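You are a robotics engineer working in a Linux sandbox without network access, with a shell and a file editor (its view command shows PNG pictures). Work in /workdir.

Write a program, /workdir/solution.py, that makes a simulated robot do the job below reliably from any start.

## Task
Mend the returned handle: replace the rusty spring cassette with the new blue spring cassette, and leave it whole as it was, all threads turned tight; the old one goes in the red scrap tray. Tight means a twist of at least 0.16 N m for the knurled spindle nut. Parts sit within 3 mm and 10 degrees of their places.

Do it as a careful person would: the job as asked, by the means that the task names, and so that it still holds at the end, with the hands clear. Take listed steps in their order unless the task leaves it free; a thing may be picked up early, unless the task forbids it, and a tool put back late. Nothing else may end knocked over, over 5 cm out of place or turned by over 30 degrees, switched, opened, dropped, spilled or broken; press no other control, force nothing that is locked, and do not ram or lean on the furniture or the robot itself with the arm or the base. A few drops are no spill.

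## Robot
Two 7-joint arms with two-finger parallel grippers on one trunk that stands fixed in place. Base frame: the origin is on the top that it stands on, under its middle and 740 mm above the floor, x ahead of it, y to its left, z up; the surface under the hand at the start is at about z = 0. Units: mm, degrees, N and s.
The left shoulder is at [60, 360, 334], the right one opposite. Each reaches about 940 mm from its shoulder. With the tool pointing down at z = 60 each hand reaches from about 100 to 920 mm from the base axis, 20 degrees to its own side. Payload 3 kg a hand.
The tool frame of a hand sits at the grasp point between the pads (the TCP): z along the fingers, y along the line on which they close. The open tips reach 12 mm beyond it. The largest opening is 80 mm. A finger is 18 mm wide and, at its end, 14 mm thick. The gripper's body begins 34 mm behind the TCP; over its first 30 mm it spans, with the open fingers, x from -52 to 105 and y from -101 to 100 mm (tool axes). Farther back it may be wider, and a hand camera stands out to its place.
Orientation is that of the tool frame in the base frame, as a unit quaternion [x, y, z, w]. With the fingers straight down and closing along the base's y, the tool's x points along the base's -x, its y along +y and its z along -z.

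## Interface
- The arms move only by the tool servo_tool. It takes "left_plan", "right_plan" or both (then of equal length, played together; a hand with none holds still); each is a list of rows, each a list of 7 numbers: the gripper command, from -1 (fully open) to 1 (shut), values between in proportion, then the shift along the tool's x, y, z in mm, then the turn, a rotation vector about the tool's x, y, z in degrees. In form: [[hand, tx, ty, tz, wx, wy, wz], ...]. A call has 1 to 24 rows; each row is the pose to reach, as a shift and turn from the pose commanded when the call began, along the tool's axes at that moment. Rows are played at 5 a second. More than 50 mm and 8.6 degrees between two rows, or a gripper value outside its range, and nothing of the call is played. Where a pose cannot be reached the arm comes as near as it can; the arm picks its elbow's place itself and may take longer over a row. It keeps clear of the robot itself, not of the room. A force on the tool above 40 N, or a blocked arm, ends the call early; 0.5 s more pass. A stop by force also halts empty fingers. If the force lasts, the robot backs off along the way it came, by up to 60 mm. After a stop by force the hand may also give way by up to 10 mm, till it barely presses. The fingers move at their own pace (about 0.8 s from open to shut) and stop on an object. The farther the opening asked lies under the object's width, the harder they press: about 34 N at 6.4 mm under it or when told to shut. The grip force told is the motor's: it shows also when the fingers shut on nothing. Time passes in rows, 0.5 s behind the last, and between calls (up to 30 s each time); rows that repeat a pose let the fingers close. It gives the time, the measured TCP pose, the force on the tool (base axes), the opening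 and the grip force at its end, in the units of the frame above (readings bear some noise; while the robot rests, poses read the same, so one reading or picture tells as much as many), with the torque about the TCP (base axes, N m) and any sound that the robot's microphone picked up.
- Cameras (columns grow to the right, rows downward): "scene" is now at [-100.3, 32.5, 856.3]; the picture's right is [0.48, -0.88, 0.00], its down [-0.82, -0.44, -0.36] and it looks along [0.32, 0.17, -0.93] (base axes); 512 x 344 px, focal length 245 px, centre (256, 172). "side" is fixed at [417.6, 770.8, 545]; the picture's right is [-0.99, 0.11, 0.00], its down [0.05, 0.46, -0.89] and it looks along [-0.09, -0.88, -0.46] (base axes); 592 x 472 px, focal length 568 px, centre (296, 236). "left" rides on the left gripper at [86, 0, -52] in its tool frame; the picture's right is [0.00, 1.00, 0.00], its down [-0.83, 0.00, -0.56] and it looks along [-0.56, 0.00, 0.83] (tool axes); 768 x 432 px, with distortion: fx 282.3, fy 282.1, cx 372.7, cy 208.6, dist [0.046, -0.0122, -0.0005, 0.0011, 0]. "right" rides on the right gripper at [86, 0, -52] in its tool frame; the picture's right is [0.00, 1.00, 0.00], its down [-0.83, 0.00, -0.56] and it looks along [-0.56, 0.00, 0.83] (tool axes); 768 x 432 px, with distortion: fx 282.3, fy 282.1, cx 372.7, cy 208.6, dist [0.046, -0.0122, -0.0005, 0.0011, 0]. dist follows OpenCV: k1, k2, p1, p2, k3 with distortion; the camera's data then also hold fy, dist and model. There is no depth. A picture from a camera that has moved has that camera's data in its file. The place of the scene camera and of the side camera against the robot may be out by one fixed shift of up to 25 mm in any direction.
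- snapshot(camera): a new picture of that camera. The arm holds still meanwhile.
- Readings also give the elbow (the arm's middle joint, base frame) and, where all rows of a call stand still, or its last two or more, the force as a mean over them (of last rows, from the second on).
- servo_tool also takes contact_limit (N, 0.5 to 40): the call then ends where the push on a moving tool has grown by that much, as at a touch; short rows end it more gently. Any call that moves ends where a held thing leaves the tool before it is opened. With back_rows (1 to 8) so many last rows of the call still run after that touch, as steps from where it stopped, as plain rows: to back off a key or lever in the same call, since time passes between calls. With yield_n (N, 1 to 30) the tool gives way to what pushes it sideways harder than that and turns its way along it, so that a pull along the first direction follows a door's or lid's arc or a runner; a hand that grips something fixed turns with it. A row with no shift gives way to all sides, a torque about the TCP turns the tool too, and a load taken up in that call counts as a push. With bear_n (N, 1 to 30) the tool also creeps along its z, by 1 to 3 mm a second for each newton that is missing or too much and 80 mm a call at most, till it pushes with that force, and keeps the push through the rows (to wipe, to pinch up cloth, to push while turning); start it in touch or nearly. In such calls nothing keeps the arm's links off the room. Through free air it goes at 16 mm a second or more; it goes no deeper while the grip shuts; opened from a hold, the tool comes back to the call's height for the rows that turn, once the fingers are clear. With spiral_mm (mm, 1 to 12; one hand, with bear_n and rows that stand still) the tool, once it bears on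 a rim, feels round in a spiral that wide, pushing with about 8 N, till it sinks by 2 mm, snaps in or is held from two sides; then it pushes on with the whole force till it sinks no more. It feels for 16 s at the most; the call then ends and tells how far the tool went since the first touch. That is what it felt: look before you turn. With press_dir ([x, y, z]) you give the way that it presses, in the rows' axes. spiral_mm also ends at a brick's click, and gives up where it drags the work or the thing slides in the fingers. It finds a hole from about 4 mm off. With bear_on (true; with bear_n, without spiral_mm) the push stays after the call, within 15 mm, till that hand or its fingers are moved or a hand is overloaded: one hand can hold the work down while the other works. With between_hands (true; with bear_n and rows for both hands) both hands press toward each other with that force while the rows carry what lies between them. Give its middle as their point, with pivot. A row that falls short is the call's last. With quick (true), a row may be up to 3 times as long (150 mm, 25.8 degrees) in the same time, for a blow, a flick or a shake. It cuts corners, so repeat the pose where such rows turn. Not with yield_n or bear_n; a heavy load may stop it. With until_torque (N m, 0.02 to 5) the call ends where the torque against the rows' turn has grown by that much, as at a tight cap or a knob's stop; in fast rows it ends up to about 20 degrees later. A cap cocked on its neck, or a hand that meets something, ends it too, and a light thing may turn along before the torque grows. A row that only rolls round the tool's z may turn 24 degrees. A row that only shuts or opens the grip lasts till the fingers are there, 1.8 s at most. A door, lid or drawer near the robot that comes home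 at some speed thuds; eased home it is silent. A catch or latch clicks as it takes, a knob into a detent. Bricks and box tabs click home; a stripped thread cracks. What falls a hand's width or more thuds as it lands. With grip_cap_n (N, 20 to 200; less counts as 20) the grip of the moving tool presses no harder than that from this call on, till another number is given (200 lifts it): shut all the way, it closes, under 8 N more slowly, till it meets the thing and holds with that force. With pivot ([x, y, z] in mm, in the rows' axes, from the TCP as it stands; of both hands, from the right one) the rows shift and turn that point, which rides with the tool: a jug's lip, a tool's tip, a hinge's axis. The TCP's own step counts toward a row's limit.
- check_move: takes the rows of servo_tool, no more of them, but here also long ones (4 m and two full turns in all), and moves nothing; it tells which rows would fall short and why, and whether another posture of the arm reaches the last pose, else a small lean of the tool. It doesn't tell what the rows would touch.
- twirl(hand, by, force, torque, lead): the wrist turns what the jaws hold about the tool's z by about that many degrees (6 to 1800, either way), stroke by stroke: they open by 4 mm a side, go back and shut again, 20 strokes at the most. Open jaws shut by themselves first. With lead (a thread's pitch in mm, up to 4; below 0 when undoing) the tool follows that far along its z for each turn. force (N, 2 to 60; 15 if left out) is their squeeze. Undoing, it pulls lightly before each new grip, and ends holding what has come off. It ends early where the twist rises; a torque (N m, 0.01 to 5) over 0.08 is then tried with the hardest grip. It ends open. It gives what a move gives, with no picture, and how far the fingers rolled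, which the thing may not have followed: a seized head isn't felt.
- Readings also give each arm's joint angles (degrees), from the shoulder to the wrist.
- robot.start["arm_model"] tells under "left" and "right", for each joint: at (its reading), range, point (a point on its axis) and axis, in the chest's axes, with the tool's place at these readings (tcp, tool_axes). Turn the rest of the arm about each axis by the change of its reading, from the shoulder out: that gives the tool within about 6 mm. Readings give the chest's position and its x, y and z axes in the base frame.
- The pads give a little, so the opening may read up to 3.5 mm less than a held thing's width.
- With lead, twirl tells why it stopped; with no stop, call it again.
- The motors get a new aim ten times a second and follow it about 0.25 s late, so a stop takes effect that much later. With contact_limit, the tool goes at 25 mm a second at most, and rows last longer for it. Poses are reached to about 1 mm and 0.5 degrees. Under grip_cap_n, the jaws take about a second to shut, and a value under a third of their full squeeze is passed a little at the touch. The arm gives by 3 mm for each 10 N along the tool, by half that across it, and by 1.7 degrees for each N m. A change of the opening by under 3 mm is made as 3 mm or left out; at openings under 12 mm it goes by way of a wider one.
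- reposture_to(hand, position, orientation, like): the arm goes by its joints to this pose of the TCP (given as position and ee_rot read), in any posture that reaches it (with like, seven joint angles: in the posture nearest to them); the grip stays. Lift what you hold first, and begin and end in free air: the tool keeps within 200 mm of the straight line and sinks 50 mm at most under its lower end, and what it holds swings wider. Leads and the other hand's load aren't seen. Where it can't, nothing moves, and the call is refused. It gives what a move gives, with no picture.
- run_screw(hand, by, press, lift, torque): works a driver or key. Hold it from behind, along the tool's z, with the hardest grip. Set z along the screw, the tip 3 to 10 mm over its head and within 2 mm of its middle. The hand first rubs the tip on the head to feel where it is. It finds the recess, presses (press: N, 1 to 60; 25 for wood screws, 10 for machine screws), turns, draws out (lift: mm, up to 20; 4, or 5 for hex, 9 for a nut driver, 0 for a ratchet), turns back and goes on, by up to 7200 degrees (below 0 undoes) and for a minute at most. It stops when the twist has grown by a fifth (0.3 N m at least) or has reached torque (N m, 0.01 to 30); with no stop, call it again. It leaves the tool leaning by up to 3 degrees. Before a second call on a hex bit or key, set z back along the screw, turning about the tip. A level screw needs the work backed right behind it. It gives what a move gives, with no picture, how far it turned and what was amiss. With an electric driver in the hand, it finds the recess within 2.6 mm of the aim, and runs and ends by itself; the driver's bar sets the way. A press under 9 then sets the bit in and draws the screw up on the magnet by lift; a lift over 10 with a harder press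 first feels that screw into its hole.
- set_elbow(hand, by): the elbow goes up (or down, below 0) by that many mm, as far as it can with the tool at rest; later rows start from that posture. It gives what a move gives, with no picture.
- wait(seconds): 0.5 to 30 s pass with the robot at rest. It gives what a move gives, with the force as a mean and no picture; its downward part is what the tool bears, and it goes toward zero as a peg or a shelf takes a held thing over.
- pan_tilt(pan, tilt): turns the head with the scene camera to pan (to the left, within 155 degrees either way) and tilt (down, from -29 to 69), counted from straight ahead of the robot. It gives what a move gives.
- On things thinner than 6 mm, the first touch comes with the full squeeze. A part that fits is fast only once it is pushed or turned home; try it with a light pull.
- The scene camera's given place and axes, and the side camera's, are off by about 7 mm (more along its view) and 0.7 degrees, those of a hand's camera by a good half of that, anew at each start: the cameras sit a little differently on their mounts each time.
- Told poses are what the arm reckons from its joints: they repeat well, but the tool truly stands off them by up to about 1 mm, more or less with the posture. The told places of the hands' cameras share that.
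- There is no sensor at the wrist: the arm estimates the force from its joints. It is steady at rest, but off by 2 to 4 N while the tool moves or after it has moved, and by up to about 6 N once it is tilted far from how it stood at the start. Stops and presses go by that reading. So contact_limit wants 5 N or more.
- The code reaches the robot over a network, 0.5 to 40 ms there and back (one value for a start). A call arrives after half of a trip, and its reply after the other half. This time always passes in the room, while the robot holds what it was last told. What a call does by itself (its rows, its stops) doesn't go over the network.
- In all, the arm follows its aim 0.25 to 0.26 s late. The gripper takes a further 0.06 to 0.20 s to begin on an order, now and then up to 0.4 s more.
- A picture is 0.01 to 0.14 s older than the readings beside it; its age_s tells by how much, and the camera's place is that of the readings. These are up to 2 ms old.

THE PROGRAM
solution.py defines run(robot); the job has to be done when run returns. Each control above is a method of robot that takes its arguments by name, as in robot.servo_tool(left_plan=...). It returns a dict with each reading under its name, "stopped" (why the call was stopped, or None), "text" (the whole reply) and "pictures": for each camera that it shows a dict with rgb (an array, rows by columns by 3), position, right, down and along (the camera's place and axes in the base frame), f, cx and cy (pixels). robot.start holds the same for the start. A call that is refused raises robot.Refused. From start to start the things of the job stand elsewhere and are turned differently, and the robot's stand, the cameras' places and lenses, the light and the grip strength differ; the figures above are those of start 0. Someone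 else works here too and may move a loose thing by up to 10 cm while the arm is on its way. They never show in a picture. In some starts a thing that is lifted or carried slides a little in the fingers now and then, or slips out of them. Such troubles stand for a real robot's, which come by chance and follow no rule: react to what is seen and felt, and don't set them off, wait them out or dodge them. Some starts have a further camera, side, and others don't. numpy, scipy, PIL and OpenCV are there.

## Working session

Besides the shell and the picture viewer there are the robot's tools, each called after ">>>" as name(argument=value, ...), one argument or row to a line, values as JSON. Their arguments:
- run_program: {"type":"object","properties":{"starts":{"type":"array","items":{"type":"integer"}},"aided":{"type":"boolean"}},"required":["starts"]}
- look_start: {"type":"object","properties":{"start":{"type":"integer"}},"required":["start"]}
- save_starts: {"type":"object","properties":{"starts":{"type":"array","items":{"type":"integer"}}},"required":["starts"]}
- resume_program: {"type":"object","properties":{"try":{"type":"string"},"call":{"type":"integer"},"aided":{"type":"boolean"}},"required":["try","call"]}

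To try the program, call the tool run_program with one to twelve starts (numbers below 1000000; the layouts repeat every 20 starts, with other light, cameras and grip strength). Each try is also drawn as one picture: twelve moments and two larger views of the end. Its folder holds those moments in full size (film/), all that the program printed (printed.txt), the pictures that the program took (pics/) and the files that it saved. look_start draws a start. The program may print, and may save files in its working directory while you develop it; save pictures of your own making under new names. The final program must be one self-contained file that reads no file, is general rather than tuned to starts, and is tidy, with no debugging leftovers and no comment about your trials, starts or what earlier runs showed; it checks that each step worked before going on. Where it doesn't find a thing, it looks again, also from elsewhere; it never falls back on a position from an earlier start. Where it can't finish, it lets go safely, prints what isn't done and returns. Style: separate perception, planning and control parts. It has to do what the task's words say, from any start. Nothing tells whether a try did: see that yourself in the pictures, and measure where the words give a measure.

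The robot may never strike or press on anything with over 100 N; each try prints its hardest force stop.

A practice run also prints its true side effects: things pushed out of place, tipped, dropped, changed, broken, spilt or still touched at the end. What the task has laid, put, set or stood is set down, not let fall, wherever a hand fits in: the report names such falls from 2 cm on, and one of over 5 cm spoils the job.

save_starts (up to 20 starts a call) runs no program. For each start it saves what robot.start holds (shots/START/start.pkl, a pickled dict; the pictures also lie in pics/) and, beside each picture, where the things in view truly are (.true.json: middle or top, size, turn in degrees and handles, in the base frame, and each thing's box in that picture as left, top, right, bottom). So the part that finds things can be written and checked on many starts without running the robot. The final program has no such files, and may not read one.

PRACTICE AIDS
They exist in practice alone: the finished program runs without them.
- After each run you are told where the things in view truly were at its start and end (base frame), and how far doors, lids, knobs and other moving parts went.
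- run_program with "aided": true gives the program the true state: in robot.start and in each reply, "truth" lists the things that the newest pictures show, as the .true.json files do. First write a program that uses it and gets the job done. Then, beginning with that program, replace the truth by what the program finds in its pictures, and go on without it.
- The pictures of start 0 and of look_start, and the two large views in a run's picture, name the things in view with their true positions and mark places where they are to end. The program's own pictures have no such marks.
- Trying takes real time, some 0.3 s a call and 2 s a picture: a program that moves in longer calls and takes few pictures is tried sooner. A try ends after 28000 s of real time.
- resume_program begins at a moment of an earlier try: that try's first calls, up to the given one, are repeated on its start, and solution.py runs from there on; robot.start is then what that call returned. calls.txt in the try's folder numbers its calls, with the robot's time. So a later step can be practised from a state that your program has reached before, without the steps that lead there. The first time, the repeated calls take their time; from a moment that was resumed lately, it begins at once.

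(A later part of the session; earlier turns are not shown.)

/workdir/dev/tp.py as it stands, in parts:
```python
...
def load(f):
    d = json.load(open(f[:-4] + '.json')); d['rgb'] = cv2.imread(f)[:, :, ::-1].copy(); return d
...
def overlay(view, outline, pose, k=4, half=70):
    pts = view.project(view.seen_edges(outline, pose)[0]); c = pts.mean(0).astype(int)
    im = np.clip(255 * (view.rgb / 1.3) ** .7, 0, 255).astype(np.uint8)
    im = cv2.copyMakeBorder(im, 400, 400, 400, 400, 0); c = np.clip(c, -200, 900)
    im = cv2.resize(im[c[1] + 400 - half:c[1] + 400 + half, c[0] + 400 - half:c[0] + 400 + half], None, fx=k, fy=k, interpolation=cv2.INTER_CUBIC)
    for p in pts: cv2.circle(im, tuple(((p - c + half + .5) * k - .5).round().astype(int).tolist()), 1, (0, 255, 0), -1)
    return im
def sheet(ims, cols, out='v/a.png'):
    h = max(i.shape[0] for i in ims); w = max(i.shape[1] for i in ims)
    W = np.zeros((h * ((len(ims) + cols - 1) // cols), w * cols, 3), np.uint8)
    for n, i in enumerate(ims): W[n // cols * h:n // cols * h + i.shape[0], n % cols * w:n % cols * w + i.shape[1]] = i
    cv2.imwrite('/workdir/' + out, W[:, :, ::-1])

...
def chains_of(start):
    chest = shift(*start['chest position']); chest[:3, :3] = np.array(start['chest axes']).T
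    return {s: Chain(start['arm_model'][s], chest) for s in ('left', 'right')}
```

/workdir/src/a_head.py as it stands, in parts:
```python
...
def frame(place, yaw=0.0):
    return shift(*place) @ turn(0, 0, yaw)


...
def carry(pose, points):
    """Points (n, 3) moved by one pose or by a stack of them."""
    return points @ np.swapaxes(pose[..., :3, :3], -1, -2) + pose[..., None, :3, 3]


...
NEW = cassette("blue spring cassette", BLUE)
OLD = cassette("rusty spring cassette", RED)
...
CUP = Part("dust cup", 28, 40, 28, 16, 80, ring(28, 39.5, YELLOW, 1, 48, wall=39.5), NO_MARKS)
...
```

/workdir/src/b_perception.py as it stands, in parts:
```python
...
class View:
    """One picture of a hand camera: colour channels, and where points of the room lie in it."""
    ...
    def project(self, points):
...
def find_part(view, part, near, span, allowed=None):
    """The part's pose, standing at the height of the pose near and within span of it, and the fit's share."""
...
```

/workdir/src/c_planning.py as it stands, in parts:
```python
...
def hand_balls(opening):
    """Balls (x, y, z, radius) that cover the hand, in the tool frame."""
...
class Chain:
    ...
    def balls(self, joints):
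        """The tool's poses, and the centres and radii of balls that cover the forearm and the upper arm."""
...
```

```bash
cd /workdir; cut -c1-250 runs/006_start1/printed.txt | tail -22; cat > dev/t2.py <<'E'
exec(open('/workdir/dev/tp.py').read())
st = pickle.load(open('shots/1/start.pkl','rb')); ch = chains_of(st)
ims=[]
for f,q in [('012_start1/pics/015_side',[83,-64,-3,166,-3,78,-7]),('012_start1/pics/025_side',[13,16,80,159,138,-24,-138]),('012_start1/pics/000_side',st['right_joint angles']),('006_start1/pics/098_side',[9.3,-2.1,46,153.4,3.2,28,-37.7])]:
    d=load('runs/%s.png'%f); v=View(d,np.zeros(6)); im=cv2.resize(d['rgb'],None,fx=1.5,fy=1.5,interpolation=cv2.INTER_CUBIC)
    T,c,r=ch['right'].balls(np.array(q,float)); h=hand_balls(80)
    C=np.vstack([c[0],carry(T[0],h[:,:3])]); R=np.r_[r,h[:,3]]
    m=np.zeros(im.shape[:2],np.uint8)
    for p,rr in zip(C,R):
        u=v.project(p)*1.5; cv2.circle(m,(int(u[0]),int(u[1])),int(rr/((p-v.place)@v.pose[:3,2])*d['f']*1.5),255,-1)
    cv2.drawContours(im,cv2.findContours(m,cv2.RETR_LIST,cv2.CHAIN_APPROX_NONE)[0],-1,(255,0,0),1)
    ims.append(im)
sheet(ims,2)
E
python3 dev/t2.py
```

```text
 t 240.2 p [299.3 -19.8 130.2] ypr [90.2  0.   0. ] f [-0.2  0.6 -0.2] tq [-0.28 -0.11  0.  ] open 54.7 0.1 q [9.3, 1.5, 45.1, 153.5, -2.5, 25.5, -33.4] stop None
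      blue spring cassette [358.0, -275.0, 7.0] -49.0 0
      stop cam [300.0, -74.0, 85.0] -90.0 0
      knurled spindle nut [300.0, 38.0, 86.0] 165.0 0
      dust cup [170.0, 70.0, 20.0] -90.0 0
      rusty spring cassette [300.0, -22.0, 87.0] -90.0 0
 t 241.5 p [299.9 -19.9  95.6] ypr [90.2 -0.1 -0.1] f [ 1.1  1.  -0.3] tq [0.03 0.15 0.05] open 54.7 0.1 q [12.0, 9.8, 39.3, 152.7, -17.8, 20.5, -22.6] stop None
cas grip t 243.1 p [300.  -19.9  95.5] ypr [90.2 -0.2 -0. ] f [ 0.9  1.1 -0.1] tq [-0.08  0.13 -0.03] open 36.9 23.7 q [12.0, 9.8, 39.2, 152.7, -17.9, 20.5, -22.6] stop None
lift t 244.0 p [299.8 -20.   96.8] ypr [90.2 -0.2 -0. ] f [ 1.5  1.2 -2.1] tq [-0.12  0.2  -0.13] open 36.9 23.4 q [11.8, 9.5, 39.5, 152.8, -17.3, 20.7, -22.9] stop None
lift t 244.9 p [300.  -20.2 100.3] ypr [90.2 -0.2 -0. ] f [ 1.6  0.7 -2. ] tq [ 0.    0.22 -0.23] open 36.9 23.9 q [11.3, 8.8, 40.3, 152.9, -15.9, 21.1, -24.0] stop None
lift t 245.8 p [299.9 -20.1 104.6] ypr [90.2 -0.2 -0. ] f [ 1.1  1.  -0.9] tq [-0.14  0.07 -0.22] open 36.9 23.5 q [10.7, 7.8, 41.4, 153.0, -14.0, 21.6, -25.4] stop None
lift t 246.7 p [299.9 -19.9 114.8] ypr [90.2 -0.2 -0. ] f [ 0.3  1.3 -1.1] tq [-0.26 -0.06 -0.02] open 36.9 23.3 q [9.5, 5.3, 43.4, 153.3, -9.4, 23.0, -28.6] stop None
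lift t 247.7 p [300.1 -20.  129.7] ypr [90.2  0.   0. ] f [ 0.3  0.5 -1.3] tq [-0.28 -0.03 -0.26] open 36.9 23.4 q [8.8, 1.7, 45.4, 153.5, -2.8, 25.3, -33.4] stop None
      blue spring cassette [358.0, -275.0, 7.0] -49.0 0
      stop cam [300.0, -74.0, 85.0] -90.0 0
      dust cup [170.0, 70.0, 20.0] -90.0 0
      rusty spring cassette [299.0, -23.0, 136.0] -90.0 0
 t 249.9 p [449.5 330.3 339.5] ypr [ 0.1 -0.1 -0. ] f [1.1 0.3 1. ] tq [0.12 0.06 0.26] open 80.2 0.1 q [4.7, -28.0, -0.3, 145.7, -0.1, 62.2, 4.6] stop None
 t 251.2 p [300.1 100.  199.3] ypr [90.2  0.   0. ] f [ 0.5 -0.8  0.2] tq [ 0.16 -0.03 -0.04] open 36.9 23.6 q [14.9, 8.8, 47.5, 132.4, -9.7, 42.0, -20.8] stop None
 t 253.7 p [ 299.5 -250.4  200.1] ypr [89.8  0.1 -0.1] f [ 0.8  0.4 -0.6] tq [ 0.03  0.15 -0.01] open 36.9 24.3 q [-18.3, -61.3, 56.2, 173.9, 53.5, 64.7, -102.4] stop None
 t 256.7 p [ 299.4 -249.9  200.3] ypr [ 0.1  0.1 -0.3] f [0.7 2.  1.1] tq [-0.17  0.1   0.02] open 36.9 23.2 q [-27.0, -74.3, 65.1, 172.2, 63.1, 77.7, -19.7] stop None
 t 259.6 p [299.9 -19.5 145. ] ypr [90.   0.2  0. ] f [ 0.9 -0.5  0.4] tq [ 0.02 -0.12  0.01] open 36.9 23.3 q [-30.4, -55.0, 90.8, 147.1, 69.5, 60.8, -81.7] stop None
```

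View /workdir/v/a.png

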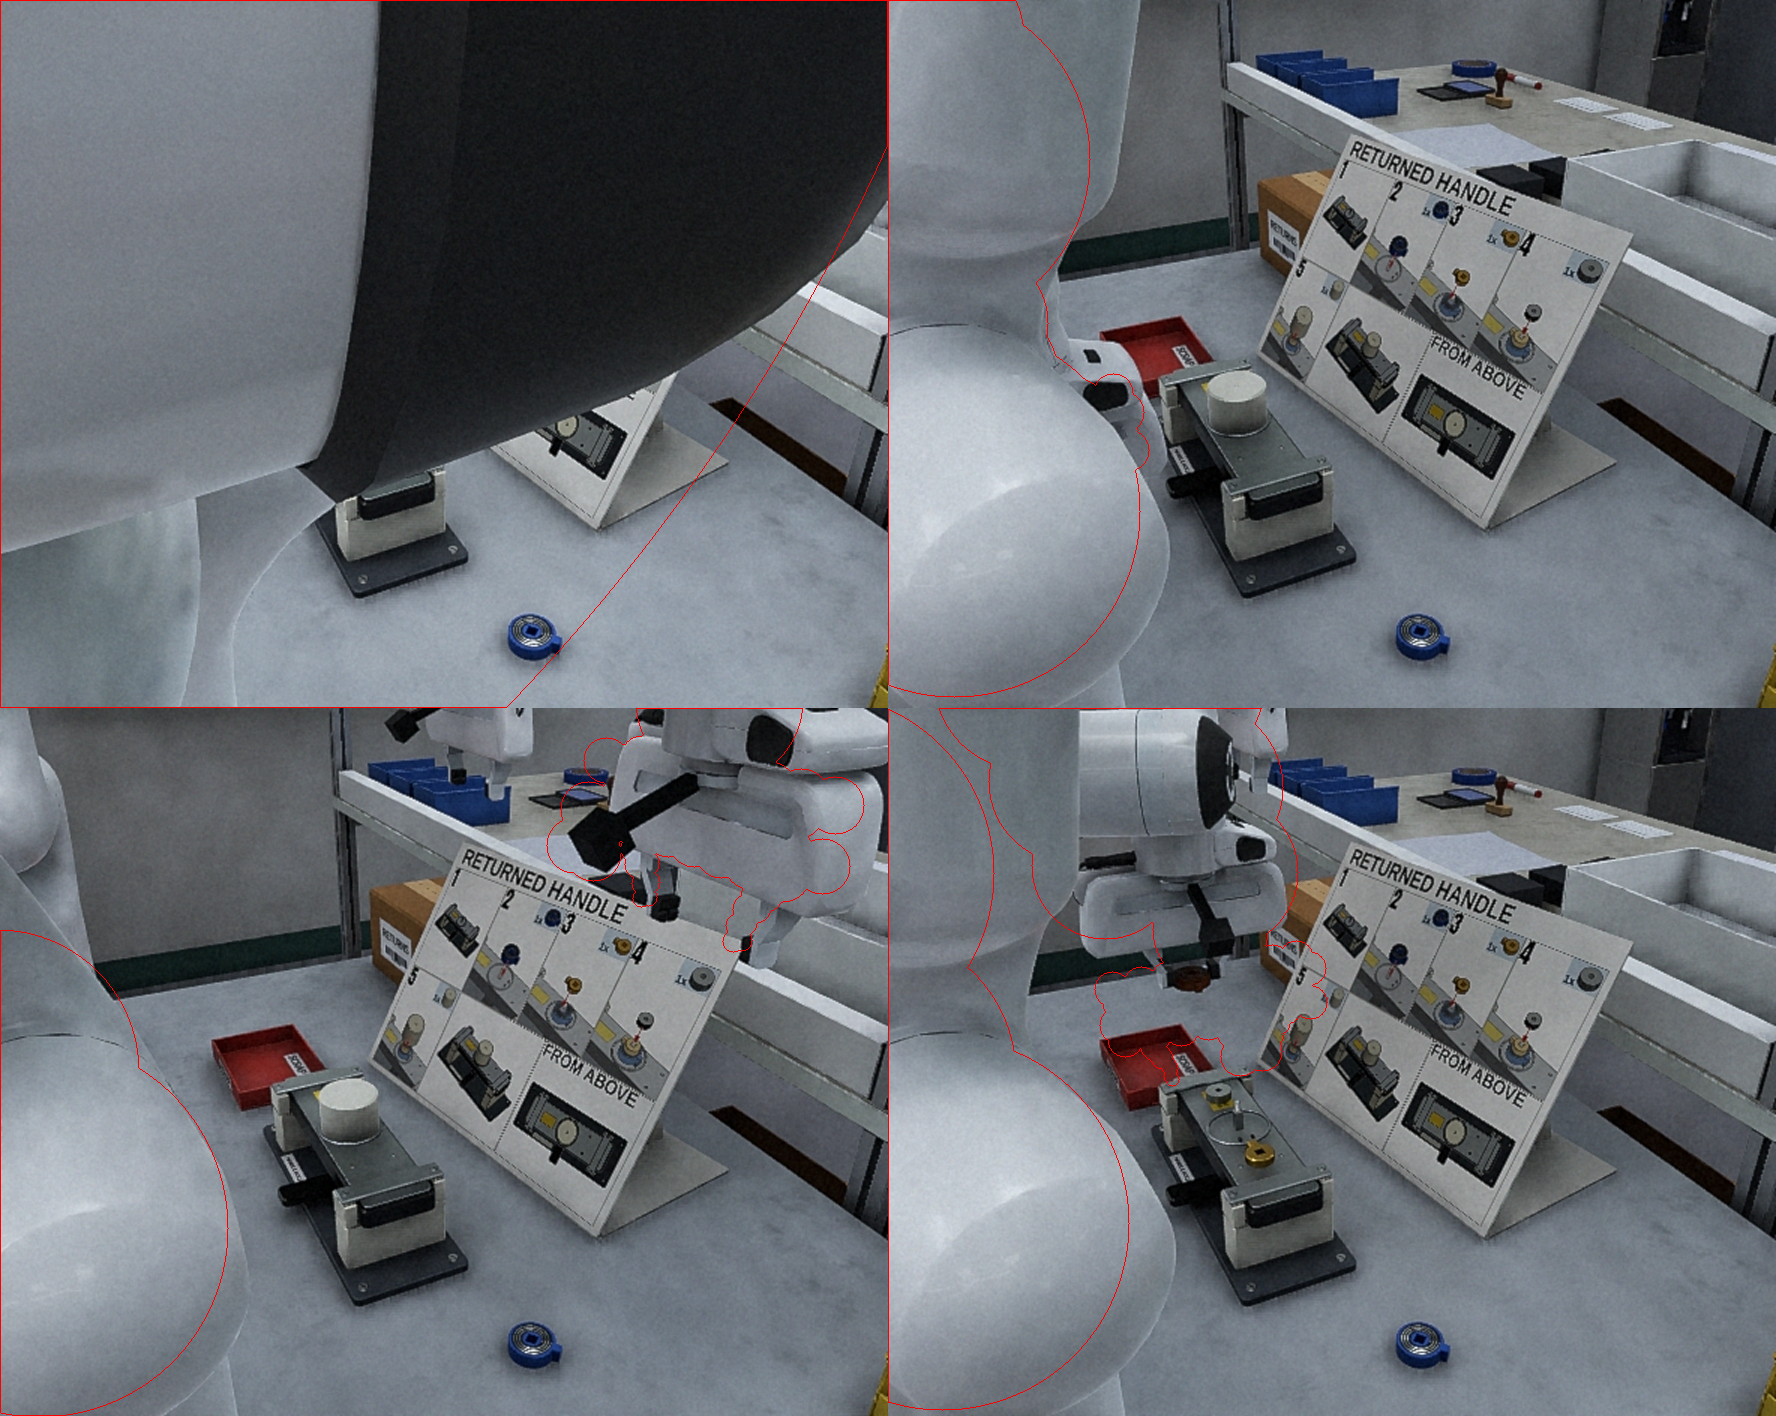

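```bash
cd /workdir; cut -c1-200 runs/013_start1/printed.txt | head -30; cut -c1-200 runs/011_start1/printed.txt | head -30; grep -n "twirl" dev/e*.py | cut -c1-220
```

```text
 487.9 [300.3 -19.6 114.7] [105.3  -0.4   0.8] f [ 1.7  1.1 -0.7] tz -0.09 op 38.8 0.2 q [ 22   5  32 153  -4  24 -48] 
200 5 0.2 -0.17 -0.17 -0.17 twist 0.0 0.0 -177.0 
200 5 0.1 0.04 0.03 0.03 twist 0.01 0.0 -177.0 
200 5 0.0 0.0 0.0 0.0 twist 0.0 0.0 -177.0 
20 5 19.6 0.2 0.11 0.09 twist 0.11 0.0 -178.0 
20 5 20.3 0.14 0.11 0.12 twist 0.02 0.0 -178.0 
20 5 21.3 0.15 0.17 0.08 twist 0.07 -0.0 -179.0 
28 5 24.9 0.05 0.1 -0.04 twist 0.09 -0.1 -180.0 
28 5 25.4 0.08 -0.01 -0.06 twist 0.14 0.0 -180.0 
28 5 25.1 0.2 0.18 0.04 twist 0.16 -0.51 180.0 
200 5 39.4 0.15 0.07 -0.04 twist 0.19 -0.06 171.0 
200 5 40.1 0.09 0.14 -0.03 twist 0.12 -0.41 171.0 
200 5 40.0 -0.01 0.11 -0.08 twist 0.07 -0.16 171.0 
200 5 39.6 0.08 0.17 0.01 twist 0.07 -0.06 171.0 
200 1 40.1 0.15 0.12 0.06 twist 0.09 0.0 170.0 
200 1 40.0 0.26 0.26 0.19 twist 0.07 -0.09 170.0 
200 15 39.8 -0.02 -0.1 -0.27 twist 0.25 -0.77 170.0 
200 15 39.8 0.16 0.0 -0.17 twist 0.33 -0.67 170.0 
200 15 40.5 0.03 0.03 -0.07 twist 0.1 -0.57 169.0 
 487.9 [300.3 -19.6 114.7] [105.3  -0.4   0.8] f [ 1.7  1.1 -0.7] tz -0.09 op 38.8 0.2 q [ 22   5  32 153  -4  24 -48] 
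air + F 0.1 tz [0.018 0.078] lag [0.2  0.13] nut -177.0 [-0.06  0.04 -0.02  0.09 -0.11  0.01 -0.06  0.09  0.17  0.13 -0.05  0.09  0.08 -0.15]
air - F 0.1 tz [-0.03   0.104] lag [-0.16  0.15] nut -177.0 [ 0.   -0.05  0.11  0.09 -0.13 -0.06 -0.02  0.16  0.04  0.06 -0.02  0.02  0.08  0.05]
air + F 0.0 tz [-0.011  0.052] lag [-0.03  0.13] nut -177.0 [-0.02  0.11  0.02  0.    0.   -0.11 -0.05  0.03  0.07  0.   -0.03  0.05  0.02 -0.05]
air - F 0.1 tz [-0.051  0.087] lag [-0.17  0.12] nut -177.0 [-0.15 -0.05 -0.06 -0.05 -0.13 -0.17 -0.24 -0.12 -0.01  0.07  0.05  0.11  0.04  0.01]
grip 20 F 17.5 tz [0.096 0.128] lag [0.13 0.14] nut -178.0 [ 0.15  0.21  0.15  0.17  0.    0.12 -0.13  0.06  0.    0.17  0.18  0.2   0.22  0.17]
grip 30 F 27.6 tz [0.222 0.108] lag [0.27 0.2 ] nut 177.0 [0.29 0.31 0.25 0.33 0.28 0.27 0.22 0.25 0.13 0.14 0.28 0.42 0.31 0.27]
grip 200 F 40.1 tz [0.257 0.186] lag [0.7  0.23] nut 169.0 [ 0.11  0.22  0.45  0.58  0.64  0.47  0.52  0.19  0.17  0.02  0.14 -0.05  0.11  0.26]
fast 169.0 0.44 
undo 31.1 -0.33 169.0
undo 36.7 -0.42 169.0
undo 42.8 -0.23 169.0
undo 49.0 -0.37 170.0
undo 55.2 -0.26 170.0
undo 61.4 -0.16 170.0
undo 66.7 -0.22 170.0
undo 72.6 -0.46 170.0
undo 79.1 -0.4 171.0
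undo 85.2 -0.11 171.0
undo 91.6 -0.06 171.0
undo 96.7 -0.47 171.0
do 93.3 0.28 171.0
do 88.4 0.45 171.0
do 83.0 0.44 170.0
do 77.8 0.17 170.0
do 72.8 0.0 170.0
do 67.8 0.13 170.0
do 63.3 0.17 170.0
do 57.9 0.29 170.0
do 53.1 0.27 170.0
dev/e2.py:26:    r = A.take(robot.twirl(hand='right', by=-360, force=30, lead=-1.25)); A.show('twirl'); print(extra(r)); brief(robot.snapshot(camera='right'))
dev/e3.py:5:        r = A.take(robot.twirl(hand='right', by=-720, force=20, lead=-1.0)); A.show('twirl'); print(extra(r)); brief(robot.snapshot(camera='right'), ['knurled spindle nut'])
dev/e6.py:23:        r = A.take(robot.twirl(hand='right', by=720, force=15, lead=1.0, torque=0.24)); A.show('twirl'); print(extra(r)); brief(robot.snapshot(camera='right'), ['knurled spindle nut'])
dev/e8.py:5:        r = A.take(robot.twirl(hand='right', by=60, force=15, lead=1.0, torque=tq))
```

```bash
cd /workdir; cat > dev/t3.py <<'E'
exec(open('/workdir/dev/tp.py').read())
Z=np.load('dev/fix1.npy'); print(Z)
ims=[]
for f,part,p in [('002_start1/pics/012',CUP,(300,-20,80)),('002_start1/pics/014',CUP,(300,-20,80)),('002_start1/pics/022',NEW,None),('006_start1/pics/094',OLD,(300,-20,129.6))]:
    v=View(load('runs/%s_right.png'%f),Z)
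    if p is None: pose,_=find_part(v,part,frame((358,-275,0)),15)
    else: pose=frame(p,-90)
    ims.append(overlay(v,part.outline,pose,4,110))
sheet(ims,2)
E
python3 dev/t3.py
```

```text
[-0.3   1.87 -3.4   0.39  0.2   0.26]
```

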